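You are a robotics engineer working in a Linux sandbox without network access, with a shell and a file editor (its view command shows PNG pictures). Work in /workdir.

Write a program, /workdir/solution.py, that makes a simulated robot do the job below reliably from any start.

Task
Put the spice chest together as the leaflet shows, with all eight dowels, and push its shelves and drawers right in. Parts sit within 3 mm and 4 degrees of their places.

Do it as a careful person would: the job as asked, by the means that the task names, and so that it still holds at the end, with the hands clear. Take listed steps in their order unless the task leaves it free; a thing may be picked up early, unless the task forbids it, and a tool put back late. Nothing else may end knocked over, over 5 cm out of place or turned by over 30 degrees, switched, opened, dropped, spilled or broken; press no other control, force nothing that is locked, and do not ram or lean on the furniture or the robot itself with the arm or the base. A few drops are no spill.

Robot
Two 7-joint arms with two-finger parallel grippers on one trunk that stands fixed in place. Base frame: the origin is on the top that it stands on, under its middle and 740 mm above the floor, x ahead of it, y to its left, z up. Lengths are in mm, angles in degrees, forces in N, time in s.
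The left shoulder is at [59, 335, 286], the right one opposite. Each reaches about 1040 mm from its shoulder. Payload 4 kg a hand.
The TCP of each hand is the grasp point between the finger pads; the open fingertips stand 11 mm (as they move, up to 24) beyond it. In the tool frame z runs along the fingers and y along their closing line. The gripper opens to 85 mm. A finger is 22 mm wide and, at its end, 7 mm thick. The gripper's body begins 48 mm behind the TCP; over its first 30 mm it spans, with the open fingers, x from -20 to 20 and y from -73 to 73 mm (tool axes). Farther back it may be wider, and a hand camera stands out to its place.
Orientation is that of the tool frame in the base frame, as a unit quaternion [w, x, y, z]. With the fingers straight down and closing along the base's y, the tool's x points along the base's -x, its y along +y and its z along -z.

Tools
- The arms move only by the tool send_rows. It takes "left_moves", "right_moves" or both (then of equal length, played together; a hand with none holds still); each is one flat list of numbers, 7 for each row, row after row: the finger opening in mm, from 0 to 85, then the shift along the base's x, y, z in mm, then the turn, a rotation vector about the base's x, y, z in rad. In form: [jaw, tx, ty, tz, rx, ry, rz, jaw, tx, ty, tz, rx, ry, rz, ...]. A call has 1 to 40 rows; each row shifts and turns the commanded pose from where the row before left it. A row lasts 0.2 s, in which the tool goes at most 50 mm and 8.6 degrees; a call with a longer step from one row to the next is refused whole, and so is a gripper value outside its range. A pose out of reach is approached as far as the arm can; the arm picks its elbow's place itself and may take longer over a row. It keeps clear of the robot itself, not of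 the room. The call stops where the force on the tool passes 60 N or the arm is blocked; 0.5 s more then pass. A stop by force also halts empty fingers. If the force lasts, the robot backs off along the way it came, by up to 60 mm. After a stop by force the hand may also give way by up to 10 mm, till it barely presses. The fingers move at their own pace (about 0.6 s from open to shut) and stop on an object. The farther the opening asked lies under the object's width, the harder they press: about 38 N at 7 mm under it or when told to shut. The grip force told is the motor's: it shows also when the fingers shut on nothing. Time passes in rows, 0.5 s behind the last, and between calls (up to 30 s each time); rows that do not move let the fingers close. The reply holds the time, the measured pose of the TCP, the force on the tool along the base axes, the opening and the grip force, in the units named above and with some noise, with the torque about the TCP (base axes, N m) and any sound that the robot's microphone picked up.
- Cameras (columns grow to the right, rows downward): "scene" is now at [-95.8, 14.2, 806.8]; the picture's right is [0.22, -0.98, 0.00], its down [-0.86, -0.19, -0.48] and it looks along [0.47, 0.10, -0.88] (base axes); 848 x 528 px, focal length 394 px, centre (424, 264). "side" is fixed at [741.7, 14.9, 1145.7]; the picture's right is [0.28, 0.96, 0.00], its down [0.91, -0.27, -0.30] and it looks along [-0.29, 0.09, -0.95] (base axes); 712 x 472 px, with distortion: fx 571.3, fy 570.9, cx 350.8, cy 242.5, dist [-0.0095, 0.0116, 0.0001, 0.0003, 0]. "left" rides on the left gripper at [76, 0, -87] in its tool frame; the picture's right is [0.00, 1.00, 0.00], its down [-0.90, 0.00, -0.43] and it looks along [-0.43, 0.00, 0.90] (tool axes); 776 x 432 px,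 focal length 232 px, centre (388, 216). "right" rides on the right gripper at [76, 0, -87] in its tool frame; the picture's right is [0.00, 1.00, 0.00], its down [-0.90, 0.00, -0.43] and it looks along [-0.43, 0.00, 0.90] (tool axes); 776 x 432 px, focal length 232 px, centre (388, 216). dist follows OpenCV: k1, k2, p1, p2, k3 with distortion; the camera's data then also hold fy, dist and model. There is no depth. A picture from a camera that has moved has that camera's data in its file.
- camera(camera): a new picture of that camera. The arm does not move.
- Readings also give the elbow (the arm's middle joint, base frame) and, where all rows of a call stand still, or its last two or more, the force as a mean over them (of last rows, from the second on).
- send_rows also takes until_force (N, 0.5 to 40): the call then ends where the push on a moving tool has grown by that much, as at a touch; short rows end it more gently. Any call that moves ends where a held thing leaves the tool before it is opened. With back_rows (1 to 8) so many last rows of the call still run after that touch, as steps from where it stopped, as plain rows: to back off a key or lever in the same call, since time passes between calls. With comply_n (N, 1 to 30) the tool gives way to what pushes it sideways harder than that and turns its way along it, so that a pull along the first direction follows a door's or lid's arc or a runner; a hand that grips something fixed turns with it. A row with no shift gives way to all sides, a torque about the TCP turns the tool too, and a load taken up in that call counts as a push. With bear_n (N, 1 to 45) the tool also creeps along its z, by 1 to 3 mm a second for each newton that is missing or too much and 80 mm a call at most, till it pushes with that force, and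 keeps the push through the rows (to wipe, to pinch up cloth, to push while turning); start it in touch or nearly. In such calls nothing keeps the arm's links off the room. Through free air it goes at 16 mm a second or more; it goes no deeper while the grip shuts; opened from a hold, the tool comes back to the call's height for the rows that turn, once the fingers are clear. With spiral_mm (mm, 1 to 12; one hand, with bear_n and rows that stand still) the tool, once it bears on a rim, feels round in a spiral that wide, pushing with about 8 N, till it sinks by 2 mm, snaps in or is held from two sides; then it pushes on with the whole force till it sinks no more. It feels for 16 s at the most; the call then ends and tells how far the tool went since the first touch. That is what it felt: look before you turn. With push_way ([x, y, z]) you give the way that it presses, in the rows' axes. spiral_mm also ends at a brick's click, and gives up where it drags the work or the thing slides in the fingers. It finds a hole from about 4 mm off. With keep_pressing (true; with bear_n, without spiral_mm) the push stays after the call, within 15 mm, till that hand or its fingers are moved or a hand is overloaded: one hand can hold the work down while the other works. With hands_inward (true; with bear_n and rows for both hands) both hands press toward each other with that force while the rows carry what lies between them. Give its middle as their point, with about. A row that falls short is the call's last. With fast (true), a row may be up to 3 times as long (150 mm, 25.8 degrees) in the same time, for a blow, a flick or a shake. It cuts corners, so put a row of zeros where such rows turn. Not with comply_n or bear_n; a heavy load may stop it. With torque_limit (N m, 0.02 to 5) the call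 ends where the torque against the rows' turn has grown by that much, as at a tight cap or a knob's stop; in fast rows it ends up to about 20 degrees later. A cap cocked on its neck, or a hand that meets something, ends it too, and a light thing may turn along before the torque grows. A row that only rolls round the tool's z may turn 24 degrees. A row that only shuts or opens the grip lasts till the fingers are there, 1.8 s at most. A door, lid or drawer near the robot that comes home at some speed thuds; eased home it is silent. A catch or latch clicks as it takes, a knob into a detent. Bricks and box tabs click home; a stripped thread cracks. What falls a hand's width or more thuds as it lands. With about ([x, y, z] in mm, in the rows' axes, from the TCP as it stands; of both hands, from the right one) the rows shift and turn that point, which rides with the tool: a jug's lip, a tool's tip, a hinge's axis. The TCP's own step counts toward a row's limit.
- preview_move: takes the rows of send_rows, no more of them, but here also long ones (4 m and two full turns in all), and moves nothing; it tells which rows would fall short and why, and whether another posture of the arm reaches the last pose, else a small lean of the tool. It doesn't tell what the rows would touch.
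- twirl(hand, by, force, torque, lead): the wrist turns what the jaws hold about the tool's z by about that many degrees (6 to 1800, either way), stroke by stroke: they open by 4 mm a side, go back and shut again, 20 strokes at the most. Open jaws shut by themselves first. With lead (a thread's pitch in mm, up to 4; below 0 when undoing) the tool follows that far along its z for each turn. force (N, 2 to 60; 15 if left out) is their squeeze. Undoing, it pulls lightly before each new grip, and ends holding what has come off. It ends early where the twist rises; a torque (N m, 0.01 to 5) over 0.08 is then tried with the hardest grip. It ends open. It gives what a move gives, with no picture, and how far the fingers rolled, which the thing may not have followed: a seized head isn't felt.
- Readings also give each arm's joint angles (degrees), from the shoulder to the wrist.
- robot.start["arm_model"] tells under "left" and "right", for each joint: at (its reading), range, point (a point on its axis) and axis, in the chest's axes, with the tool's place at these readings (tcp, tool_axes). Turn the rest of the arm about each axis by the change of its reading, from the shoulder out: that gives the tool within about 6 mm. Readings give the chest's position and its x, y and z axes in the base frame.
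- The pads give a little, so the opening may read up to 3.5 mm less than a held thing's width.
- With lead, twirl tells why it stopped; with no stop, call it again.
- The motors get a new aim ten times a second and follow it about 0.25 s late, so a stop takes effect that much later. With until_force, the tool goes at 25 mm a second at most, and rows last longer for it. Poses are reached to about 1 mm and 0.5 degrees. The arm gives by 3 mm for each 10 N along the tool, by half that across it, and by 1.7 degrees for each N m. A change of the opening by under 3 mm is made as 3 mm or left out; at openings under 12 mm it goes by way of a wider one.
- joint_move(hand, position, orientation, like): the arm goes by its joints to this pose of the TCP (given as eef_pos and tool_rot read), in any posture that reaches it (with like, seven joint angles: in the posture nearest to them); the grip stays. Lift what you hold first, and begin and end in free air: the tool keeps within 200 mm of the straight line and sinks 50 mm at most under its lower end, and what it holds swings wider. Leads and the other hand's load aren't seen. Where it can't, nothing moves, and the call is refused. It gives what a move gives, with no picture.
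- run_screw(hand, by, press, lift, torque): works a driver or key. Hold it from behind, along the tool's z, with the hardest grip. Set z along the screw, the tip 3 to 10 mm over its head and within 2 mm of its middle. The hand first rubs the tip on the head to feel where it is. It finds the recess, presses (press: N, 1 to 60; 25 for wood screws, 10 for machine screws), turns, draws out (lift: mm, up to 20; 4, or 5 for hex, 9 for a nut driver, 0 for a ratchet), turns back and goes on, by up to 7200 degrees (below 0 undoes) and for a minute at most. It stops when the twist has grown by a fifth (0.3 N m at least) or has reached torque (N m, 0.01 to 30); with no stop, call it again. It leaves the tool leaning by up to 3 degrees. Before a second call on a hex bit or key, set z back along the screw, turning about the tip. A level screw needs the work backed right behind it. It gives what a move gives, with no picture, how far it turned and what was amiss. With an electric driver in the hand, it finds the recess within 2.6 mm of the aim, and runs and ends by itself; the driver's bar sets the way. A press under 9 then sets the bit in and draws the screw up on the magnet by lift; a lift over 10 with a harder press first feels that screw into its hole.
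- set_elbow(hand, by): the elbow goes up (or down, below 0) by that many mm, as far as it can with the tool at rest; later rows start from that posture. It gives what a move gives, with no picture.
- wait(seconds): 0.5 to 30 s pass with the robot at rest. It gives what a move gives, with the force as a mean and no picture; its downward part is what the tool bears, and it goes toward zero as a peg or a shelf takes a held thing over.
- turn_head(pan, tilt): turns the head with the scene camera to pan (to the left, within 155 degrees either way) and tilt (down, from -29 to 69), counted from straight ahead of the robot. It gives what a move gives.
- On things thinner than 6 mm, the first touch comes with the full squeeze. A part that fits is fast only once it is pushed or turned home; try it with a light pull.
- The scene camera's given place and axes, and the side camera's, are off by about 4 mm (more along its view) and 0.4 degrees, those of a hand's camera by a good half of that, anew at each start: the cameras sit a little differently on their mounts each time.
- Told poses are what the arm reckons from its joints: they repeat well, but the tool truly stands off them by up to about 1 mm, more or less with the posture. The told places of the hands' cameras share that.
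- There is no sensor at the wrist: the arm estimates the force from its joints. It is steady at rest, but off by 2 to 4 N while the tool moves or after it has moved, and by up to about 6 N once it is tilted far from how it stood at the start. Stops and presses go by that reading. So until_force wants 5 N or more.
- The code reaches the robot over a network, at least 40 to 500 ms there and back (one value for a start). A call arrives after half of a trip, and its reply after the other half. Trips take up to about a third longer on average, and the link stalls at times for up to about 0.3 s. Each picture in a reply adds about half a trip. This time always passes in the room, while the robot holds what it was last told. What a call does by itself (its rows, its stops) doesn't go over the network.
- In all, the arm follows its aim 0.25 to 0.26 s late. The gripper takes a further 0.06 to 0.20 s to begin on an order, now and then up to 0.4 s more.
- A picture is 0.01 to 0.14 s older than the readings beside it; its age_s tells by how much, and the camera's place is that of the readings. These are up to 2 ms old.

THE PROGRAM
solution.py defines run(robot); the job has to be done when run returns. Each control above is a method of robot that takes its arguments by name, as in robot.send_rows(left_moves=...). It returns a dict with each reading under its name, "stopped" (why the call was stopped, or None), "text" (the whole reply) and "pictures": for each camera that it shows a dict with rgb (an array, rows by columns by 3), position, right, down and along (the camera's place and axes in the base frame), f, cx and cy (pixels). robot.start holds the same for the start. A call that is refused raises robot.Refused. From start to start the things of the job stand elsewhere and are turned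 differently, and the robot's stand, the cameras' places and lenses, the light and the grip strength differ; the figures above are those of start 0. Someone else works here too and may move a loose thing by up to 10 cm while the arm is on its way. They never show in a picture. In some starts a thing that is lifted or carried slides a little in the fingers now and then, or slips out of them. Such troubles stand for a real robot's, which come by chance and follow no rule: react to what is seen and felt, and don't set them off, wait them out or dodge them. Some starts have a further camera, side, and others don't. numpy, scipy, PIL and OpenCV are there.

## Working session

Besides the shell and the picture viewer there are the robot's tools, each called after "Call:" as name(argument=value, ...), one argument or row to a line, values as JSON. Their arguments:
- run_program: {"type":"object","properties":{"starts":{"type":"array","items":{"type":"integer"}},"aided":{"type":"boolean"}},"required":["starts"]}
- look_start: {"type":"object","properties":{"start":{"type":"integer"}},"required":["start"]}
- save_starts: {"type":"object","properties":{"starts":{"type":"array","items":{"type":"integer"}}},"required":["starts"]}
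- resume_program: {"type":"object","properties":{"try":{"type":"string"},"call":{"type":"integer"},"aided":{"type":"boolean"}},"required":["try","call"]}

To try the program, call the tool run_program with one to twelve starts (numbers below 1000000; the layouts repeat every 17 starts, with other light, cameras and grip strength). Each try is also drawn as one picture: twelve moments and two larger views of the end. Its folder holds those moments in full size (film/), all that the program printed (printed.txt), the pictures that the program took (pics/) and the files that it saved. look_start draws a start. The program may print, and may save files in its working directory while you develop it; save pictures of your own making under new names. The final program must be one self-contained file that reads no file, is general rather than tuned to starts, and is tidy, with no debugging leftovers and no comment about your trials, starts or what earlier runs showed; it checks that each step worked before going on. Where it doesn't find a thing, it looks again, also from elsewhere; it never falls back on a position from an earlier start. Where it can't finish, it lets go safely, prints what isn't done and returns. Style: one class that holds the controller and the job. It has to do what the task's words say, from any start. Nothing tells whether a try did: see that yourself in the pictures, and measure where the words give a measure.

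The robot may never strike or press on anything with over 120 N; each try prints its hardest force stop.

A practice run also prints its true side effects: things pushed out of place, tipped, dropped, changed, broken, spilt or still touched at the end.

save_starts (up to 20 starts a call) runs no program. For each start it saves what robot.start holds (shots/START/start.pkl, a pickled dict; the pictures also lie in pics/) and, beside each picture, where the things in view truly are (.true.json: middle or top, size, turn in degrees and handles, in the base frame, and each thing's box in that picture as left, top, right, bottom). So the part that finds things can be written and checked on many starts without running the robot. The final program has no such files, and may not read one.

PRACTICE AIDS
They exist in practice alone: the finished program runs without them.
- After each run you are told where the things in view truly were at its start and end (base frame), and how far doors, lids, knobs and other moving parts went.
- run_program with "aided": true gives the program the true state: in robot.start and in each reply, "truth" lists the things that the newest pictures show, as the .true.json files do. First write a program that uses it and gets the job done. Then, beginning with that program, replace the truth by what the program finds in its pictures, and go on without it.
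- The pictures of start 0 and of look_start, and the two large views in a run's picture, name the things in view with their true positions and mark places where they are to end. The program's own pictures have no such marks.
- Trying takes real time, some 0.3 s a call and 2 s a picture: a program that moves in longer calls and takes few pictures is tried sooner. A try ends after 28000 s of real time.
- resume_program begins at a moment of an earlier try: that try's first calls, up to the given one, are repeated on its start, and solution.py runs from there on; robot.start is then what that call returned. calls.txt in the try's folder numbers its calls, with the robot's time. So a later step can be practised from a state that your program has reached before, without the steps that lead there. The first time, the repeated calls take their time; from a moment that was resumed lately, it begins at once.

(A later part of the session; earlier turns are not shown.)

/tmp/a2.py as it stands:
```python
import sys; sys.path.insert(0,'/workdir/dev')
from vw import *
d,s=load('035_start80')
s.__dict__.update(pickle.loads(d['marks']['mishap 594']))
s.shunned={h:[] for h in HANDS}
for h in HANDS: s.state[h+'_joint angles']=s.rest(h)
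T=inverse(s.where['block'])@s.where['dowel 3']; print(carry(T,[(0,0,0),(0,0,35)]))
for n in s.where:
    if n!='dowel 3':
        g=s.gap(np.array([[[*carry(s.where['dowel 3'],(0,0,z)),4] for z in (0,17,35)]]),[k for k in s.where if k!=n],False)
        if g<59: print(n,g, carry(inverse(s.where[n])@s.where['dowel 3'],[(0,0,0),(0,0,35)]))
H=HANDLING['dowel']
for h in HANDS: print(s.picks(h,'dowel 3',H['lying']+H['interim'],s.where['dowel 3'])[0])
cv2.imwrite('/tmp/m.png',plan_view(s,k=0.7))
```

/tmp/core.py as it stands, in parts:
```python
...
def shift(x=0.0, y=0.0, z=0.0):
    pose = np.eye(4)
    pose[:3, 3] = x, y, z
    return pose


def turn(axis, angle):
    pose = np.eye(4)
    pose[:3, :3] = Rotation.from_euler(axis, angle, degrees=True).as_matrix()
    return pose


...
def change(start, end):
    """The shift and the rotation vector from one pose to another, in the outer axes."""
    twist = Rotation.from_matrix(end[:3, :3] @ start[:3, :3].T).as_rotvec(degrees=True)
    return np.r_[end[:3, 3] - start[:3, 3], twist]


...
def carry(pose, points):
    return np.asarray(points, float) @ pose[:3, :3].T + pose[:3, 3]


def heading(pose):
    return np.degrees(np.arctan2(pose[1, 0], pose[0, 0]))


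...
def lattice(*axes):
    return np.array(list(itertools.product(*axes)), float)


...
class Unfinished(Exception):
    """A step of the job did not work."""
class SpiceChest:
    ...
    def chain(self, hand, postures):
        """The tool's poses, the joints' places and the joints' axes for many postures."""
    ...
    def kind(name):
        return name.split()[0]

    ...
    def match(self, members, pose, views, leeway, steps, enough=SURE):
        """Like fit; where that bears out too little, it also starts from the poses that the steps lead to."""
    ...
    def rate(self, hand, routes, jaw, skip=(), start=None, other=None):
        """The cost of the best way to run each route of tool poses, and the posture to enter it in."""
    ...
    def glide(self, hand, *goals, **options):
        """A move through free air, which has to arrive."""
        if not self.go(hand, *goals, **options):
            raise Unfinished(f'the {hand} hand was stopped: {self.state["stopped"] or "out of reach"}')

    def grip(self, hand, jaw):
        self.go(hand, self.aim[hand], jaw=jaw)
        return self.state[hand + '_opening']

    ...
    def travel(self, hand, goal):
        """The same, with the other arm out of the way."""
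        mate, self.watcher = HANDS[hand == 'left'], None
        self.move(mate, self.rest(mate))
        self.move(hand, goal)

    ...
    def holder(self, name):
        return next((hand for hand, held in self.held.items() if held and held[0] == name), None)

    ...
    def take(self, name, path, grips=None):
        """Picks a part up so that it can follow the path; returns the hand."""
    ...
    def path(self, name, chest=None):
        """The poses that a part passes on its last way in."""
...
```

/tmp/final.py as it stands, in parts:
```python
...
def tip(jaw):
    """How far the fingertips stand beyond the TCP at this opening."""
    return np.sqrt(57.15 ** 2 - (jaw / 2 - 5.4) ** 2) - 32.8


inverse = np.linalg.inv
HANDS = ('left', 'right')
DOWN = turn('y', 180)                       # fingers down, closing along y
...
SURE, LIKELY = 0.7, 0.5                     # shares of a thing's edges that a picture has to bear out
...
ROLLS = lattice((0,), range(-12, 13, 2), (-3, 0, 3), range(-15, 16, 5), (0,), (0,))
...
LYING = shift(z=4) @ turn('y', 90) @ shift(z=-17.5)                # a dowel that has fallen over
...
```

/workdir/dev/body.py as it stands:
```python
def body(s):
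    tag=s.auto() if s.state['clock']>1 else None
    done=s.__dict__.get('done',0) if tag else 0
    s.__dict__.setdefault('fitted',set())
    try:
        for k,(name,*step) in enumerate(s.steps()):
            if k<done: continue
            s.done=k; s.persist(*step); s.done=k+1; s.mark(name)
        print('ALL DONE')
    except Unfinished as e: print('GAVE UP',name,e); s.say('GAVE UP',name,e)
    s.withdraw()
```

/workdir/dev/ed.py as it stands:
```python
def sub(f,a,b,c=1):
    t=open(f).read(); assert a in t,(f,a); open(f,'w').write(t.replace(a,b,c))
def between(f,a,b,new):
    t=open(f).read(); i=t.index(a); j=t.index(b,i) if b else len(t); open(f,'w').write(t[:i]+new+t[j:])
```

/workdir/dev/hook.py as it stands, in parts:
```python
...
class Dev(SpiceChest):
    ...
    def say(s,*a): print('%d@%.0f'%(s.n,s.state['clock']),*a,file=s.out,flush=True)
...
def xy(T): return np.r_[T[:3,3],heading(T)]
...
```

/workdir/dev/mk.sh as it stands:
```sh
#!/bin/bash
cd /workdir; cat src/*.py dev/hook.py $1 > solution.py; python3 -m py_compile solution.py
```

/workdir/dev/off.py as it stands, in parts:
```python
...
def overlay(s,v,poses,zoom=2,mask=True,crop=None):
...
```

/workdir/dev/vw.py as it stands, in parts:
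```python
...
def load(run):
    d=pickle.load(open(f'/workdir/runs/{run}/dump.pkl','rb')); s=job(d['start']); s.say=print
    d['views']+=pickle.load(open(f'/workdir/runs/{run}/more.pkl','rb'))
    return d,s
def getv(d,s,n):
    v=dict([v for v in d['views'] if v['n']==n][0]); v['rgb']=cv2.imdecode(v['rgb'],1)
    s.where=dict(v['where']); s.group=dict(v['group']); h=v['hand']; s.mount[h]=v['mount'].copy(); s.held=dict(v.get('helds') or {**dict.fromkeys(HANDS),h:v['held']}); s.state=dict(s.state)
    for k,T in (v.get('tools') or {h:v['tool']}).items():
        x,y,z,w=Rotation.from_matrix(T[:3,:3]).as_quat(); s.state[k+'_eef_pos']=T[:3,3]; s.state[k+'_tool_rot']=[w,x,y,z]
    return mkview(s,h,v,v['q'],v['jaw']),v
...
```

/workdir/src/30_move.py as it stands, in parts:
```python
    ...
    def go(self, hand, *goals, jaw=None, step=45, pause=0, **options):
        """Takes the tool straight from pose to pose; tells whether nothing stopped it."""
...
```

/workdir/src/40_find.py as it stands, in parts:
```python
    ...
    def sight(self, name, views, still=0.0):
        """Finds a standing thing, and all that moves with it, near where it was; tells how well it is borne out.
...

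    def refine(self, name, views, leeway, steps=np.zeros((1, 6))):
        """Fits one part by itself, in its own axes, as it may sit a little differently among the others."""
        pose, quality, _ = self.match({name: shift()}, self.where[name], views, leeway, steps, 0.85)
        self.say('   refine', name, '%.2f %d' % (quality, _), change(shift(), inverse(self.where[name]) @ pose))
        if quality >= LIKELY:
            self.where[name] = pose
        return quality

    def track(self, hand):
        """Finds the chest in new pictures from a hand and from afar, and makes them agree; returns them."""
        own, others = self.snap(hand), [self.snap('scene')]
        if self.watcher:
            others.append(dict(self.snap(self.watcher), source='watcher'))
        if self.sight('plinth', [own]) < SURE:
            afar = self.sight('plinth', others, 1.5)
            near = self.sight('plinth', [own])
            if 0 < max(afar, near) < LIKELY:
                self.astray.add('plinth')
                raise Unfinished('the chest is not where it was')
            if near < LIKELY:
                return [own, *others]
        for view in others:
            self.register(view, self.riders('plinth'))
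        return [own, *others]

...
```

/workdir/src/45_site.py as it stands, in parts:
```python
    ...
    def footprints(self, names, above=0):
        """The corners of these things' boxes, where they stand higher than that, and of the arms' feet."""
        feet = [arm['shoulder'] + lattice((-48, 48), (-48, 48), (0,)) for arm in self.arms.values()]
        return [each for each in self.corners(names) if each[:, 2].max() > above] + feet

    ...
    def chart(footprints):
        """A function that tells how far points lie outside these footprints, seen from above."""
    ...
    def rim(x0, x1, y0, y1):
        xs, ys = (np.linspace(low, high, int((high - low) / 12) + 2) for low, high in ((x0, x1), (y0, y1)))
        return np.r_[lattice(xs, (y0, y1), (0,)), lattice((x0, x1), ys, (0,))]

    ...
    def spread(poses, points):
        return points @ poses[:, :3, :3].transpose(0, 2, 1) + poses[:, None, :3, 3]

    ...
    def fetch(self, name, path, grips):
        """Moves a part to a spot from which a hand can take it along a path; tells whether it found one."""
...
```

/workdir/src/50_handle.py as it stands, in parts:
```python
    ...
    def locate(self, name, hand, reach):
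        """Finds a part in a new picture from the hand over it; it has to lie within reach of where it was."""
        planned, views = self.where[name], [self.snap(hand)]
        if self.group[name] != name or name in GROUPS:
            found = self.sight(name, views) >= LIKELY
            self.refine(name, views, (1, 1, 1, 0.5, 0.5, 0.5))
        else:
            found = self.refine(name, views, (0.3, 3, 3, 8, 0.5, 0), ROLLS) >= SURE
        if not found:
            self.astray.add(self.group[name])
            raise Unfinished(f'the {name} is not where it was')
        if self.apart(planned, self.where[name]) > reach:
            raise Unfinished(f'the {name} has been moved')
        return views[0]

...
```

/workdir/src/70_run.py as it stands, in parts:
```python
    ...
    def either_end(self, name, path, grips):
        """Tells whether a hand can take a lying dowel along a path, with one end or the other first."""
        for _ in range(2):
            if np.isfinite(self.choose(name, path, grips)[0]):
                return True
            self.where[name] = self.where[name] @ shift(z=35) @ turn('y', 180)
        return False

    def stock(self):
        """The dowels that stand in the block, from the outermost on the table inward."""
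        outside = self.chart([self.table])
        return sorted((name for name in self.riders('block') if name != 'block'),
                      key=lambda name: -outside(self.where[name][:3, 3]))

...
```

View /tmp/m2.png

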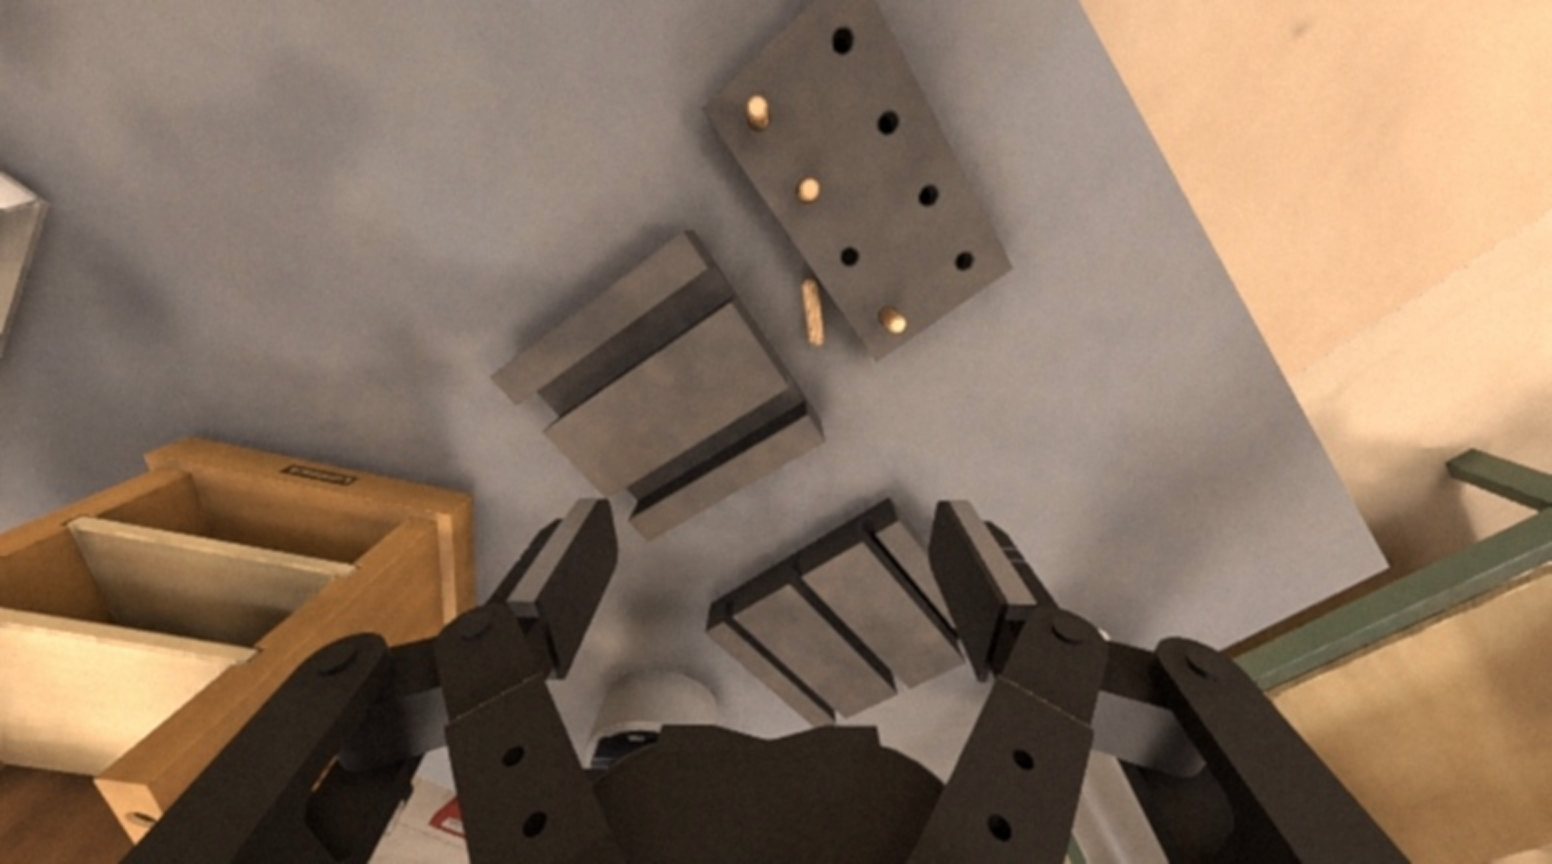

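```bash
cd /workdir && for f in runs/02[0-9]_*/log.txt runs/03*/log.txt; do n=$(grep -c ' take ' $f); l=$(grep -A1 LOST $f | grep MISHAP | sed 's/.*MISHAP the //; s/ has.*//' | tr '\n' ','); g=$(grep 'GAVE' $f | cut -c1-110); [ -n "$l" ] && echo "$f $n [$l] $g"; done; cat runs/02[0-9]_*/log.txt runs/03*/log.txt | grep -c ' take '; grep -h LOST runs/02[0-9]_*/log.txt runs/03*/log.txt | sed 's/stopped.*measured one//' | cut -c1-170
```

```text
runs/020_start39/log.txt 18 [dowel 5,] 
runs/024_start58/log.txt 20 [side left,top,] 
runs/024_start62/log.txt 15 [dowel 7,] 606@769 GAVE UP dowel 2 of the side right no dowel is left that a hand can get at
runs/027_start60/log.txt 19 [dowel 2,drawer red,] 
runs/027_start66/log.txt 18 [top,] 
runs/035_start77/log.txt 18 [dowel 0,] 
runs/035_start80/log.txt 13 [dowel 3,] 594@998 GAVE UP dowel 2 of the side right no dowel is left that a hand can get at
runs/035_start81/log.txt 21 [drawer yellow,] 
runs/035_start82/log.txt 19 [shelf 0,] 
runs/035_start92/log.txt 22 [shelf 0,shelf 0,] 
796
469@693 LOST send_rows  [('left', array([ 418., -152.,   86.])), ('right', array([ 369., -417.,  380.]))] []
319@498 LOST joint_move  [('left', array([370., 418., 380.])), ('right', array([ 325., -313.,  197.]))] []
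677@888 LOST send_rows  [('left', array([369., 418., 380.])), ('right', array([390., 210., 215.]))] []
564@725 LOST joint_move  [('left', array([369., 418., 381.])), ('right', array([ 544., -359.,  275.]))] ['heard: thud']
181@310 LOST joint_move  [('left', array([454., -86., 125.])), ('right', array([ 369., -418.,  380.]))] []
720@1096 LOST joint_move  [('left', array([496.,  61.,  94.])), ('right', array([ 369., -419.,  380.]))] []
683@1066 LOST send_rows  [('left', array([749., 441., 236.])), ('right', array([ 370., -418.,  380.]))] ['heard: thud']
171@271 LOST joint_move  [('left', array([ 412., -146.,  113.])), ('right', array([ 369., -418.,  380.]))] []
447@743 LOST joint_move  [('left', array([369., 419., 380.])), ('right', array([368., -99., 176.]))] ['heard: thud']
710@1073 LOST send_rows  [('left', array([592., 237., 254.])), ('right', array([ 369., -418.,  380.]))] []
352@554 LOST send_rows None [('left', array([370., 418., 380.])), ('right', array([ 231., -266.,  145.]))] []
354@666 LOST send_rows  [('left', array([369., 419., 380.])), ('right', array([ 366., -565.,  145.]))] []
371@695 LOST joint_move  [('left', array([369., 419., 380.])), ('right', array([ 366., -558.,  145.]))] []
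```

```bash
cd /workdir && cat >> src/45_site.py <<'E'

    def sweep(self, name):
        """Pushes a lying dowel that no grip can get at toward free room, with the shut fingers."""
        middle = carry(self.where[name], (0, 0, 17.5))
        free = self.chart(self.footprints([each for each in self.where if each != name], middle[2]))
        outside, routes, promise = self.chart([self.table]), [], []
        for bearing, length, aside, roll in lattice(range(0, 360, 15), (35, 65, 100), (0, -6, 6), range(0, 360, 90)):
            frame = shift(*middle) @ turn('z', heading(self.where[name] @ inverse(LYING)) + bearing)
            behind = 17 + 17.5 * abs(math.cos(math.radians(bearing)))
            tips = np.array([frame @ shift(x - behind, aside, -2) @ turn('z', roll) for x in np.linspace(0, length, 6)])
            lane = carry(frame, lattice(np.linspace(0, length, 6), (0,), (0,)))
            if free(self.spread(tips, self.rim(-11, 11, -7, 7))).min() > 1 and free(lane).min() > 2:
                route = np.array([shift(z=70) @ tips[0], *tips, shift(z=50) @ tips[-1]])
                routes.append(route @ DOWN @ shift(z=-tip(0)))
                promise.append(length / 10 + abs(aside) / 2 + roll % 180 / -30 - min(free(lane[-1]), 35)
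                               + max(outside(lane[-1]), 0))
        keep, options = np.argsort(promise)[:40], [(np.inf,)]
        for hand in HANDS if routes else ():
            cost, postures = self.rate(hand, np.array(routes)[keep], 0, [name])
            options += [(cost[i] / 2 + promise[k], hand, postures[i], routes[k]) for i, k in enumerate(keep)]
        cost, *plan = min(options, key=lambda option: option[0])
        self.say('sweep', name, cost, len(routes))
        if np.isfinite(cost):
            hand, posture, route = plan
            self.travel(hand, posture)
            self.grip(hand, 0)
            self.astray.add(name)
            if self.go(hand, route[1], step=15, until_force=12):
                self.go(hand, route[-2], step=4, until_force=12)
            self.glide(hand, shift(z=50) @ self.aim[hand])
E
python3 - <<'E'
import sys; sys.path.insert(0,'/workdir/dev')
from ed import *
between('src/70_run.py',"        for name in [name for name, group in self.group.items() if self.kind(name) == 'dowel' and group == name]:","        return self.take(self.stock()[0], path)","""        lying = [name for name, group in self.group.items() if self.kind(name) == 'dowel' and group == name]
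        for name in lying:
            if self.holder(name) or self.either_end(name, path, grips) or self.fetch(name, path, grips):
                return self.take(name, path, grips)
        if not self.stock():
            for name in lying[:1]:
                self.sweep(name)
            raise Unfinished('no dowel is left that a hand can get at')
""")
E
cat >> /tmp/a2.py <<'E'
t=time.time()
def stop(hand,posture): print(hand,posture,s.chain(hand,posture[None])[0][0]); raise SystemExit(time.time()-t)
s.travel=stop
s.sweep('dowel 3')
E
python3 /tmp/a2.py; grep -n 'MARK' runs/035_start80/log.txt | tail -12 | head -6
```

```text
[[-47.81  61.01   3.82]
 [-16.98  44.44   3.82]]
block [0.44] [[-47.81  61.01   3.82]
 [-16.98  44.44   3.82]]
siderack [18.94] [[ -20.92  -87.94    3.95]
 [  11.05 -102.17    3.95]]
[inf inf inf inf inf inf inf inf inf inf inf inf]
[inf inf inf inf inf inf inf inf inf inf inf inf]
sweep dowel 3 -19.847431018678755 60
left [53.55 41.23 -1.1  87.55  0.94 51.23 -4.29] [[  0.63  -0.77   0.   364.29]
 [ -0.77  -0.63  -0.   -94.44]
 [  0.     0.    -1.    96.09]
 [  0.     0.     0.     1.  ]]
255:447@743 MARK mishap 447
278:494@826 MARK dowel 1 of the side left
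293:534@900 MARK dowel 2 of the side left
312:586@998 MARK dowel 1 of the side right
315:587@998 MARK mishap 587
318:588@998 MARK mishap 5882.2744054794311523
```

```bash
cd /workdir && dev/mk.sh dev/body.py && wc -l solution.py
```

```text
2087 solution.py
```

Call:
resume_program(
  try="035_start80",
  call=586,
  aided=true,
)

```text
start 80: the program ran to its end; ended at 1294 s after 31 calls; force stops 0; side effects: none; picture: runs/036_start80/film.png
truly, at the start (base frame, mm): chest plinth middle [409.0, 112.0, 13.0], turned 38.0 degrees; chest side middle [265.0, -58.0, 82.0], turned 33.0 degrees; chest side middle [325.0, -18.0, 82.0], turned -147.0 degrees; chest back middle [79.0, -107.0, 82.0], turned 38.0 degrees; chest shelf middle [153.0, -202.0, 62.0], turned 38.0 degrees; chest shelf middle [117.0, -156.0, 62.0], turned 38.0 degrees; fluted dowel middle [372.0, -192.0, 26.0], turned 37.0 degrees; fluted dowel middle [400.0, -170.0, 26.0], turned 37.0 degrees; fluted dowel middle [429.0, -149.0, 26.0], turned 37.0 degrees; fluted dowel middle [457.0, -127.0, 26.0], turned 37.0 degrees; fluted dowel middle [345.0, -157.0, 26.0], turned 37.0 degrees; fluted dowel middle [374.0, -136.0, 26.0], turned 37.0 degrees; fluted dowel middle [402.0, -114.0, 26.0], turned 37.0 degrees; fluted dowel middle [431.0, -92.0, 26.0], turned 37.0 degrees; chest top middle [755.0, 425.0, 27.0], turned -116.0 degrees; spice drawer middle [826.0, 254.0, 21.0], turned -136.0 degrees
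truly, at the end (base frame, mm): chest plinth middle [180.0, 202.0, 13.0], turned 76.0 degrees; chest side middle [161.0, 134.0, 100.0], turned 76.0 degrees; chest side middle [195.0, 270.0, 100.0], turned -104.0 degrees; chest back middle [128.0, 215.0, 100.0], turned -104.0 degrees; chest shelf middle [184.0, 200.0, 74.0], turned -104.0 degrees; chest shelf middle [184.0, 200.0, 126.0], turned -104.0 degrees; fluted dowel middle [196.0, 125.0, 28.0], turned -180.0 degrees; fluted dowel middle [231.0, 261.0, 28.0], turned 76.0 degrees; fluted dowel middle [170.0, 276.0, 28.0], turned 132.0 degrees; fluted dowel middle [136.0, 140.0, 28.0], turned 46.0 degrees; fluted dowel middle [196.0, 125.0, 169.0], turned 46.0 degrees; fluted dowel middle [342.0, -132.0, 4.0], turned 127.0 degrees; fluted dowel middle [136.0, 141.0, 169.0], turned 106.0 degrees; fluted dowel middle [230.0, 261.0, 169.0], turned 31.0 degrees; chest top middle [755.0, 425.0, 27.0], turned -116.0 degrees; spice drawer middle [826.0, 254.0, 21.0], turned -136.0 degrees
GAVE UP dowel 2 of the side right no dowel is left that a hand can get at
```

```bash
cd /workdir; cut -c1-220 runs/036_start80/log.txt
```

```text
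586@998 restored /workdir/runs/035_start80/log.txt dowel 1 of the side right 0.19999999999998863
587@998 fetch dowel 3 inf
587@998 sweep dowel 3 -19.895907227435824 60
594@1050 MISHAP no dowel is left that a hand can get at
594@1050 MARK mishap 594
603@1065    sight block right 0.81 451 [ 0.23 -1.06 -0.97  0.08]
603@1065    refine dowel 3 0.40 40 [ 0.55 -0.75 -0.   -0.02  0.22 -0.02]
603@1065    seek ['dowel 3'] [1.53 1.3  0.31 1.24]
603@1065    seek ['dowel 3'] [1.16 1.05 1.02 1.33]
603@1065    seek ['dowel 3'] [0.88 0.85 0.97 0.66]
603@1065    seek ['dowel 3'] [1.01 1.11 0.93 1.06]
603@1065    seek ['dowel 3'] [1.02 0.91 0.77 0.81]
603@1065    seek ['dowel 3'] [0.71 0.89 0.75 0.93]
603@1065 fetch dowel 3 41.2
603@1065 aside dowel 3 [ 266.25 -265.16] 59.99999999999999
603@1065 take dowel 3 left cost 28.9 35
607@1103    refine dowel 3 0.73 30 [ 0.01 -0.28 -0.18  0.01  0.01 -0.  ]
609@1106    refine dowel 3 0.79 16 [ 0.01 -2.46  0.97 -3.74 -0.01 -0.  ]
609@1106 MISHAP the dowel 3 has been moved
609@1106 MARK mishap 609
610@1106 fetch dowel 3 inf
610@1106 sweep dowel 3 inf 0
610@1106 MISHAP no dowel is left that a hand can get at
610@1106 MARK mishap 610
611@1106 fetch dowel 3 inf
611@1106 sweep dowel 3 inf 0
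611@1106 MISHAP no dowel is left that a hand can get at
611@1106 MARK mishap 611
612@1106 fetch dowel 3 inf
612@1106 sweep dowel 3 inf 0
612@1106 MISHAP no dowel is left that a hand can get at
612@1106 MARK mishap 612
613@1106 fetch dowel 3 inf
613@1106 sweep dowel 3 inf 0
613@1106 MISHAP no dowel is left that a hand can get at
613@1106 MARK mishap 613
614@1106 fetch dowel 3 inf
614@1106 sweep dowel 3 inf 0
614@1106 MISHAP no dowel is left that a hand can get at
614@1106 MARK mishap 614
615@1106 fetch dowel 3 inf
615@1106 sweep dowel 3 inf 0
615@1106 MISHAP no dowel is left that a hand can get at
615@1106 MARK mishap 615
615@1106 GAVE UP dowel 2 of the side right no dowel is left that a hand can get at
```

```bash
cd /workdir && python3 - <<'E'
import sys; sys.path.insert(0,'/workdir/dev')
from vw import *
d,s=load('036_start80')
for l in d['log'][:7]: print(l['n'],l['h'],xy(l['tool']),l['F'],l['ok'])
ims=[]
for n in (603,607,609):
    V,v=getv(d,s,n); print(n,carry(s.where['dowel 3'],[(0,0,0),(0,0,17.5),(0,0,35)]).ravel(), xy(s.where['block']))
    T=[w for w in d['views'] if w['n']>n][0]['where']['dowel 3']
    im=overlay(s,V,{'dowel 3':T},4,True,150); ims.append(cv2.resize(im,(500,500)))
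print(carry(T,[(0,0,0),(0,0,17.5),(0,0,35)]).ravel(), carry(inverse(s.where['block'])@T,[(0,0,0),(0,0,35)]))
cv2.imwrite('/tmp/m.png',np.hstack(ims))
E
```

```text
591 left [364.   -94.6   95.6  -50.67] [ 1.2 -0.1  0.5] True
592 left [364.1  -94.1   25.5  -50.67] [ 0.  -0.2  1.8] True
593 left [ 287.5  -157.9    26.2   -50.67] [-0.1  0.  -0.2] True
594 left [ 286.9  -157.6    76.4   -50.67] [ 0.1 -0.6 -1.7] True
598 left [300.2 -78.2 173.1 -60. ] [-1.  -1.   0.8] True
602 right [ 300.6  -166.3   172.7    60.26] [-1.4 -2.4 -1.5] True
608 left [ 328.5 -115.1   59.7  -53.6] [-1.2  1.3  3.4] True
603 [ 373.39 -135.35    8.    373.38 -135.37   25.5   373.38 -135.39   43.  ] [ 401.05 -141.49    0.18   37.58]
607 [ 327.44 -142.82    4.    341.49 -132.39    4.    355.54 -121.96    4.  ] [ 401.28 -142.55   -0.97   37.65]
609 [ 327.46 -143.15    3.99  341.51 -132.72    3.99  355.57 -122.29    3.98] [ 401.28 -142.55   -0.97   37.65]
[ 329.71 -144.55    3.98  343.05 -133.22    3.98  356.39 -121.9     3.98] [[-57.89  42.14   4.95]
 [-22.93  43.77   4.94]]
```

View /tmp/m.png

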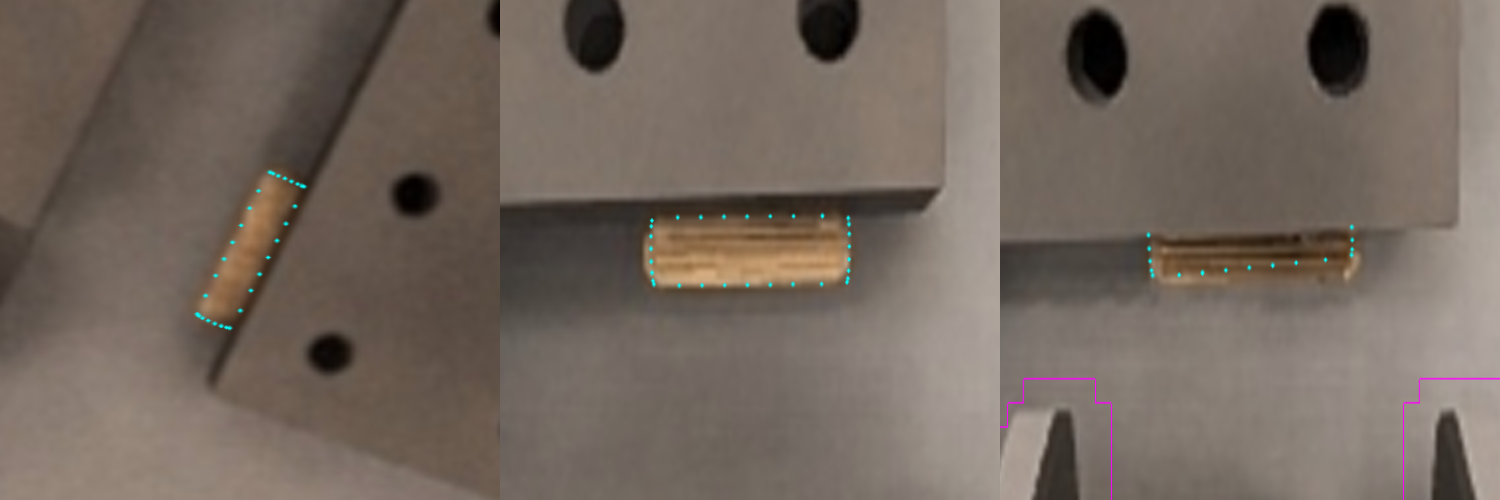

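```bash
cd /workdir && python3 - <<'E'
import sys; sys.path.insert(0,'/workdir/dev')
from ed import *
f='src/40_find.py'
between(f,"    def refine(","    def track(",'''    def refine(self, name, views, leeway, steps=np.zeros((1, 6)), points=0):
        """Fits one part by itself, in its own axes, and notes its pose if so many points of it are in sight."""
        pose, quality, count = self.match({name: shift()}, self.where[name], views, leeway, steps, 0.85)
        self.say('   refine', name, '%.2f %d' % (quality, count), change(shift(), inverse(self.where[name]) @ pose))
        if quality >= LIKELY and count >= points:
            self.where[name] = pose
        return quality

''')
sub('src/50_handle.py',"(0.3, 3, 3, 8, 0.5, 0), ROLLS)","(0.3, 3, 3, 8, 0.5, 0), ROLLS, 21)")
f='src/45_site.py'
sub(f,"for bearing, length, aside, roll in lattice(range(0, 360, 15), (35, 65, 100), (0, -6, 6), range(0, 360, 90)):",
"strokes = lattice(range(0, 360, 15), (35, 65, 100), (0, -6, 6, -9, 9), range(0, 360, 90))\n        for bearing, length, aside, roll in strokes:")
sub(f,"            if free(self.spread(tips, self.rim(-11, 11, -7, 7))).min() > 1 and free(lane).min() > 2:",
"            if free(np.r_[lane, *self.spread(tips, self.rim(-10, 10, -6, 6))]).min() > 0:")
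sub(f,"            self.astray.add(name)\n            if self.go(hand, route[1]","            if self.go(hand, route[1]")
sub('src/70_run.py',"""            for name in lying[:1]:
                self.sweep(name)
""","""            for name in lying[:1]:
                self.astray.add(name)
                self.sweep(name)
""")
E
grep -h -A3 'take dowel.* 35$' runs/0[23]*/log.txt | grep refine | head; dev/mk.sh dev/body.py
```

```text
607@1103    refine dowel 3 0.73 30 [ 0.01 -0.28 -0.18  0.01  0.01 -0.  ]
609@1106    refine dowel 3 0.79 16 [ 0.01 -2.46  0.97 -3.74 -0.01 -0.  ]
```

Call:
resume_program(
  try="035_start80",
  call=586,
  aided=true,
)

```text
start 80: the program ran to its end; ended at 1463 s after 159 calls; force stops 0; side effects: none; picture: runs/037_start80/film.png
truly, at the start (base frame, mm): chest plinth middle [409.0, 112.0, 13.0], turned 38.0 degrees; chest side middle [265.0, -58.0, 82.0], turned 33.0 degrees; chest side middle [325.0, -18.0, 82.0], turned -147.0 degrees; chest back middle [79.0, -107.0, 82.0], turned 38.0 degrees; chest shelf middle [153.0, -202.0, 62.0], turned 38.0 degrees; chest shelf middle [117.0, -156.0, 62.0], turned 38.0 degrees; fluted dowel middle [372.0, -192.0, 26.0], turned 37.0 degrees; fluted dowel middle [400.0, -170.0, 26.0], turned 37.0 degrees; fluted dowel middle [429.0, -149.0, 26.0], turned 37.0 degrees; fluted dowel middle [457.0, -127.0, 26.0], turned 37.0 degrees; fluted dowel middle [345.0, -157.0, 26.0], turned 37.0 degrees; fluted dowel middle [374.0, -136.0, 26.0], turned 37.0 degrees; fluted dowel middle [402.0, -114.0, 26.0], turned 37.0 degrees; fluted dowel middle [431.0, -92.0, 26.0], turned 37.0 degrees; chest top middle [755.0, 425.0, 27.0], turned -116.0 degrees; spice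 drawer middle [826.0, 254.0, 21.0], turned -136.0 degrees
truly, at the end (base frame, mm): chest plinth middle [180.0, 202.0, 13.0], turned 76.0 degrees; chest side middle [161.0, 134.0, 100.0], turned 76.0 degrees; chest side middle [195.0, 270.0, 100.0], turned -104.0 degrees; chest back middle [128.0, 214.0, 100.0], turned -104.0 degrees; chest shelf middle [184.0, 201.0, 74.0], turned -104.0 degrees; chest shelf middle [184.0, 201.0, 126.0], turned -104.0 degrees; fluted dowel middle [196.0, 125.0, 169.0], turned 46.0 degrees; fluted dowel middle [170.0, 275.0, 187.0], turned -166.0 degrees; fluted dowel middle [136.0, 141.0, 169.0], turned 106.0 degrees; fluted dowel middle [230.0, 261.0, 169.0], turned 31.0 degrees; chest top middle [755.0, 425.0, 27.0], turned -116.0 degrees; spice drawer middle [826.0, 254.0, 21.0], turned -136.0 degrees; spice drawer middle [548.0, 270.0, 21.0], turned 39.0 degrees; spice drawer middle [584.0, 49.0, 21.0], turned -136.0 degrees; spice chest leaflet middle [479.0, 487.0, 133.0], turned 45.0 degrees
GAVE UP dowel 2 of the side right no dowel is left that a hand can get at
```

```bash
cd /workdir && grep -v seek runs/037_start80/log.txt | cut -c1-200 | head -90
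```

```text
586@998 restored /workdir/runs/035_start80/log.txt dowel 1 of the side right 0.19999999999998863
587@998 fetch dowel 3 inf
587@998 sweep dowel 3 -19.895907227435824 126
594@1050 MISHAP no dowel is left that a hand can get at
594@1050 MARK mishap 594
603@1064    sight block right 0.83 451 [ 0.46 -1.12 -0.92  0.18]
603@1064    refine dowel 3 0.44 40 [ 0.32 -0.59 -0.   -0.16  0.41 -0.02]
603@1064 fetch dowel 3 41.0
603@1064 aside dowel 3 [ 266.25 -265.16] 59.99999999999999
603@1064 take dowel 3 left cost 28.7 35
607@1103    refine dowel 3 0.80 30 [ 0.02 -0.13 -0.89  0.57  0.03 -0.  ]
609@1106    refine dowel 3 0.71 17 [ 0.01 -1.98  0.26 -2.39  0.01  0.  ]
620@1123 take dowel 3 right cost 12.8 8
624@1134    refine dowel 3 0.93 30 [ 0.    0.82  1.    0.02 -0.05  0.  ]
626@1137    refine dowel 3 0.84 30 [ 0.01  0.47  0.05  0.92 -0.07 -0.  ]
631@1144 MISHAP the dowel 3 is not between the fingers
631@1144 MARK mishap 631
641@1164    sight block left 0.95 483 [ 0.89 -1.14 -0.03  0.62]
641@1164    refine dowel 3 0.13 36 [ 0.43  0.33 -0.   -0.06  0.04  0.  ]
641@1164 take dowel 3 left cost 12.3 8
643@1175    refine dowel 3 0.90 30 [ 0.    0.16  0.68  0.07 -0.01  0.  ]
645@1178    refine dowel 3 0.79 28 [-0.01 -0.28 -0.4  -0.08 -0.01 -0.  ]
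654@1195    HELD off dowel 3 [ 1.2  0.7 -1.8] yaw 28 tilt 178
655@1195    sight plinth left 0.73 208 [ 0.71 -1.72 -0.73 -0.14]
655@1195    register scene 0.91 539 [ 1.38 -0.08  0.9  -0.01  0.04  0.02]
655@1195    refine side right 0.94 83 [ 0.05 -0.4   0.19 -0.17 -0.   -0.19]
660@1201 LOST send_rows None [('left', array([183., 297., 199.])), ('right', array([ 369., -418.,  380.]))] []
660@1201 MISHAP the dowel 3 has slipped out of the fingers
660@1201 MARK mishap 660
663@1203 STOP send_rows stopped in row 2 (left hand): the held thing left the tool; the commanded pose is now the measured one []
663@1203 MISHAP the left hand was stopped: stopped in row 2 (left hand): the held thing left the tool; the commanded pose is now the measured one
663@1203 MARK mishap 663
674@1218    sight block right 0.76 554 [-0.1   1.11  1.11  0.12]
674@1218    refine dowel 3 0.59 59 [ 0.36 -0.51 -0.16  0.96  0.66  0.02]
694@1250    sight block left 0.86 1570 [-0.7   0.32  0.37  0.01]
694@1250    refine dowel 3 0.38 125 [ 0.84 -0.69 -0.02  0.47  0.91  0.03]
694@1250 fetch dowel 3 inf
694@1250 sweep dowel 3 inf 52
694@1250 MISHAP no dowel is left that a hand can get at
694@1250 MARK mishap 694
702@1293    sight block right 0.99 359 [ 1.36 -3.47 -1.66  0.11]
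702@1293    refine dowel 3 0.17 27 [-0.26 -0.39  0.    0.05 -0.04  0.01]
702@1293 fetch dowel 3 inf
702@1293 sweep dowel 3 inf 34
702@1293 MISHAP no dowel is left that a hand can get at
702@1293 MARK mishap 702
714@1350    sight block right 0.99 224 [-1.66 -0.19  0.08 -0.01]
714@1350    refine dowel 3 0.23 18 [ 0.52  0.31 -0.   -0.04  0.06  0.01]
735@1384    sight block left 0.86 1575 [ 0.39  3.51  0.44 -0.1 ]
735@1384    refine dowel 3 0.39 123 [ 0.94 -0.67 -0.08  0.09  1.16 -0.01]
735@1384 fetch dowel 3 inf
735@1384 sweep dowel 3 inf 34
735@1384 MISHAP no dowel is left that a hand can get at
735@1384 MARK mishap 735
743@1427    sight block right 0.99 360 [ 0.9  -3.39 -1.34  0.18]
743@1427    refine dowel 3 0.23 27 [-0.93  1.05 -0.   -0.11 -0.11  0.  ]
743@1427 fetch dowel 3 inf
743@1427 sweep dowel 3 inf 54
743@1427 MISHAP no dowel is left that a hand can get at
743@1427 MARK mishap 743
743@1427 GAVE UP dowel 2 of the side right no dowel is left that a hand can get at
```

```bash
cd /workdir && python3 - <<'E'
import sys; sys.path.insert(0,'/workdir/dev')
from vw import *
d,s=load('037_start80')
for l in d['log']:
    if 608<l['n']<633 or 644<l['n']<665: print(l['n'],l['h'],l['tool'][:3,3],l['tool'][:3,2],change(l['goal'],l['tool'])[:3],l['F'],l['op'],l['ok'])
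ims=[]
for n in (626,645,654):
    V,v=getv(d,s,n); print(n,carry(s.where['dowel 3'],[(0,0,0),(0,0,17.5),(0,0,35)]).ravel(), [(t['centre'],t['yaw'],t['tilt']) for t in v['truth'] if 'dowel' in t['name']])
    T=[w for w in d['views'] if w['n']>n][0]['where']['dowel 3'] if n<640 else s.where['dowel 3']
    im=overlay(s,V,{'dowel 3':T},4,True,200); ims.append(cv2.resize(im,(500,500)))
cv2.imwrite('/tmp/m.png',np.hstack(ims))
E
grep -h -A14 'take dowel' runs/020_start39/log.txt runs/027_start60/log.txt runs/035_start77/log.txt runs/024_start62/log.txt| grep -B1 -A9 'refine dowel.* [23][0-9] \[' | grep -v ' 2[01] \[' | grep -A7 'refine dowel.* \(2[6-9]\|3[0-9]\) \[' | cut -c1-170 | head -60
```

```text
610 left [ 333.1 -123.8   24.3] [ 0.17 -0.2  -0.97] [-0.02 -0.17  1.28] [-0.5  0.8  4.7] 48.5 True
611 left [ 333.1 -123.8   24.3] [ 0.17 -0.2  -0.97] [-0.02 -0.17  1.28] [-0.6  1.1  4.9] 48.5 True
612 left [ 333.1 -123.9   24.2] [ 0.17 -0.2  -0.97] [-0.03 -0.38  1.94] [-0.9  1.1  6.4] 48.5 True
613 left [ 332.3 -125.5   26.2] [ 0.16 -0.2  -0.97] [-0.83 -1.98  3.94] [-1.9  1.1  8.3] 34.8 True
614 left [ 333.  -123.5   62.6] [ 0.16 -0.2  -0.97] [-0.13  0.02  0.34] [0.6 1.5 0.6] 34.8 True
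615 left [ 333.4 -124.3  102.8] [ 0.16 -0.2  -0.97] [-0.25 -0.28 -0.58] [ 0.4 -0.2  0.9] 34.8 True
617 left [ 270.2 -247.3   40.2] [ 0. -0. -1.] [-0.22  0.05 -0.23] [-0.6 -0.1  1.4] 34.8 True
618 left [ 270.2 -247.3   28.6] [ 0. -0. -1.] [-0.22  0.05  0.67] [-0.8 -0.1  4.6] 34.8 True
619 left [ 270.2 -247.4   27.3] [ 0. -0. -1.] [-0.22 -0.05 -0.63] [ 0.1 -1.9  1.5] 46.7 True
620 left [ 270.2 -247.2   73.7] [ 0. -0. -1.] [-0.22  0.15  0.77] [ 1.5 -0.3  0.8] 46.7 True
625 right [ 291.6 -219.1   63.1] [-0.19 -0.33 -0.93] [0.19 0.88 0.27] [ 1.1 -2.4  0.5] 21.7 True
627 right [ 284.  -232.2   27.7] [-0.19 -0.32 -0.93] [-0.41  0.13  0.09] [ 1.5 -2.1  0.3] 21.7 True
628 right [ 284.1 -232.    27.7] [-0.19 -0.32 -0.93] [-0.31  0.33  0.09] [ 1.5 -2.1  0.3] 21.7 True
629 right [ 284.1 -232.1   27.6] [-0.19 -0.32 -0.93] [-0.31  0.23 -0.01] [-0.4 -3.  -0.3] 0.0 True
630 right [ 284.1 -232.    27.7] [-0.19 -0.32 -0.93] [-0.31  0.33  0.09] [-0.4 -2.8 -0.2] 20.7 True
631 right [ 291.4 -220.    63.6] [-0.19 -0.32 -0.93] [-0.29  0.18  0.72] [-1.  -3.1 -1. ] 20.7 True
646 left [ 365.5 -264.4   27.8] [-0.1  -0.36 -0.93] [-0.01 -0.66  0.24] [ 0.5 -0.2  2.2] 20.7 True
647 left [ 365.5 -264.1   27.8] [-0.1  -0.36 -0.93] [-0.01 -0.36  0.24] [ 0.2 -0.7  2.4] 20.7 True
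648 left [ 365.6 -263.9   27.9] [-0.1  -0.36 -0.93] [ 0.09 -0.16  0.34] [0.3 0.2 2.6] 8.0 True
649 left [ 365.  -264.    67.7] [-0.1  -0.36 -0.93] [-0.51 -0.26  0.14] [ 0.3 -0.8  0.5] 8.0 True
650 left [ 365.3 -264.   267.6] [-0.1  -0.36 -0.93] [-0.4   0.22 -0.75] [ 1.7 -0.8  0.8] 8.0 True
653 left [181.  297.5 245.2] [-0.45 -0.81 -0.37] [-0.89 -0.23  0.22] [ 0.3 -0.9  0.8] 8.0 True
656 left [182.8 296.  212.3] [-0.45 -0.81 -0.38] [ 0.2   0.02 -0.73] [0.5 0.5 0.6] 8.0 True
657 left [182.7 295.9 213.1] [-0.45 -0.81 -0.38] [ 0.22 -0.06 -0.37] [0.3 0.4 0.3] 8.0 True
658 left [182.4 295.7 208. ] [-0.45 -0.81 -0.37] [-0.29 -0.62  2.07] [1.1 0.3 5.9] 8.0 True
659 left [182.9 296.6 205.3] [-0.45 -0.81 -0.37] [-0.26 -0.29  2.87] [ 0.8 -0.1 12.3] 8.0 True
663 left [183.4 297.2 270.4] [-0.45 -0.81 -0.39] [  0.21   0.36 -48.54] [ 2.3  0.6 -0.2] 0.0 False
626 [ 266.05 -263.88    4.    274.8  -248.72    4.01  283.56 -233.57    4.03] [([196.0, 125.0, 169.0], 46.0, 1), ([274.0, -249.0, 4.0], 150.0, 90), ([136.0, 141.0, 169.0], 106.0, 1), ([402.0, -143.0, 10.0], 39.0, 0)]
645 [ 355.87 -298.53    4.    360.43 -281.64    4.    365.   -264.74    4.  ] [([196.0, 125.0, 169.0], 46.0, 1), ([360.0, -281.0, 4.0], -15.0, 90), ([136.0, 141.0, 169.0], 106.0, 1), ([402.0, -143.0, 10.0], 39.0, 0)]
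654 [169.31 276.43 208.96 169.36 276.51 226.46 169.41 276.6  243.96] [([196.0, 125.0, 169.0], 46.0, 1), ([171.0, 278.0, 226.0], -166.0, 178), ([136.0, 141.0, 169.0], 106.0, 1), ([230.0, 261.0, 169.0], 31.0, 1)]
190@324    refine dowel 2 0.31 37 [-0.11 -0.11  0.15  0.41 -0.09 -0.  ]
190@324    seek ['dowel 2'] [1.56 1.31 0.49 0.45]
190@324    seek ['dowel 2'] [1.46 1.33 0.5  0.42]
190@324    seek ['dowel 2'] [0.94 0.5  0.9  0.45]
190@324    seek ['dowel 2'] [0.81 1.2  0.84 0.75]
190@324    seek ['dowel 2'] [1.09 0.78 1.09 0.76]
--
190@324 take dowel 2 left cost 16.0 8
193@338    refine dowel 2 0.97 30 [ 0.02 -0.01 -0.16 -0.12 -0.05  0.  ]
195@341    refine dowel 2 0.99 30 [ 0.02  0.4  -0.08  0.33 -0.07  0.  ]
202@353 REFUSED [ 63.9  28.5  -2.1 104.1  59.   80.3 118.4] [ 70.57  49.57  -0.97 139.68  93.02  68.93 170.08]
206@360    HELD off dowel 2 [ 0.1  1.4 -0.3] yaw 25 tilt 178
207@360    sight plinth left 0.79 41 [ 0.09 -0.15  0.03  0.53]
207@360    register 0.00 0 [0. 0. 0. 0. 0. 0.]
214@368       6.4/4 8.4/6 10.4/10 10.2/2 side [0.  0.5] [-2. -0.]
215@368    depth 7.170309071355625
224@387    sight plinth right 0.80 179 [-0.5   0.02 -0.55 -0.41]
--
184@299    refine dowel 0 0.90 30 [-0.   -0.24 -1.19 -0.61  0.06  0.  ]
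186@302    refine dowel 0 1.00 30 [-0.    0.27 -0.89  0.91  0.08 -0.  ]
193@313 REFUSED [ 67.7  33.4  -2.7  95.6  57.3  86.7 113.2] [ 70.98  49.34  -0.96 140.01  92.99  68.92 169.97]
197@318    HELD off dowel 0 [ 1.   0.  -2.1] yaw -2 tilt 180
198@318    sight plinth left 0.77 39 [-0.55  0.79 -0.01  0.15]
198@318    sight plinth scene 0.00 0 [0. 0. 0. 0.]
198@318    sight plinth left 0.77 39 [-0.55  0.79 -0.01  0.15]
203@323       6.9/5 9.3/9 10.5/14 10.3/4 side [ 0.1 -0. ] [-2.  3.]
203@323    depth 7.471541399185085
```

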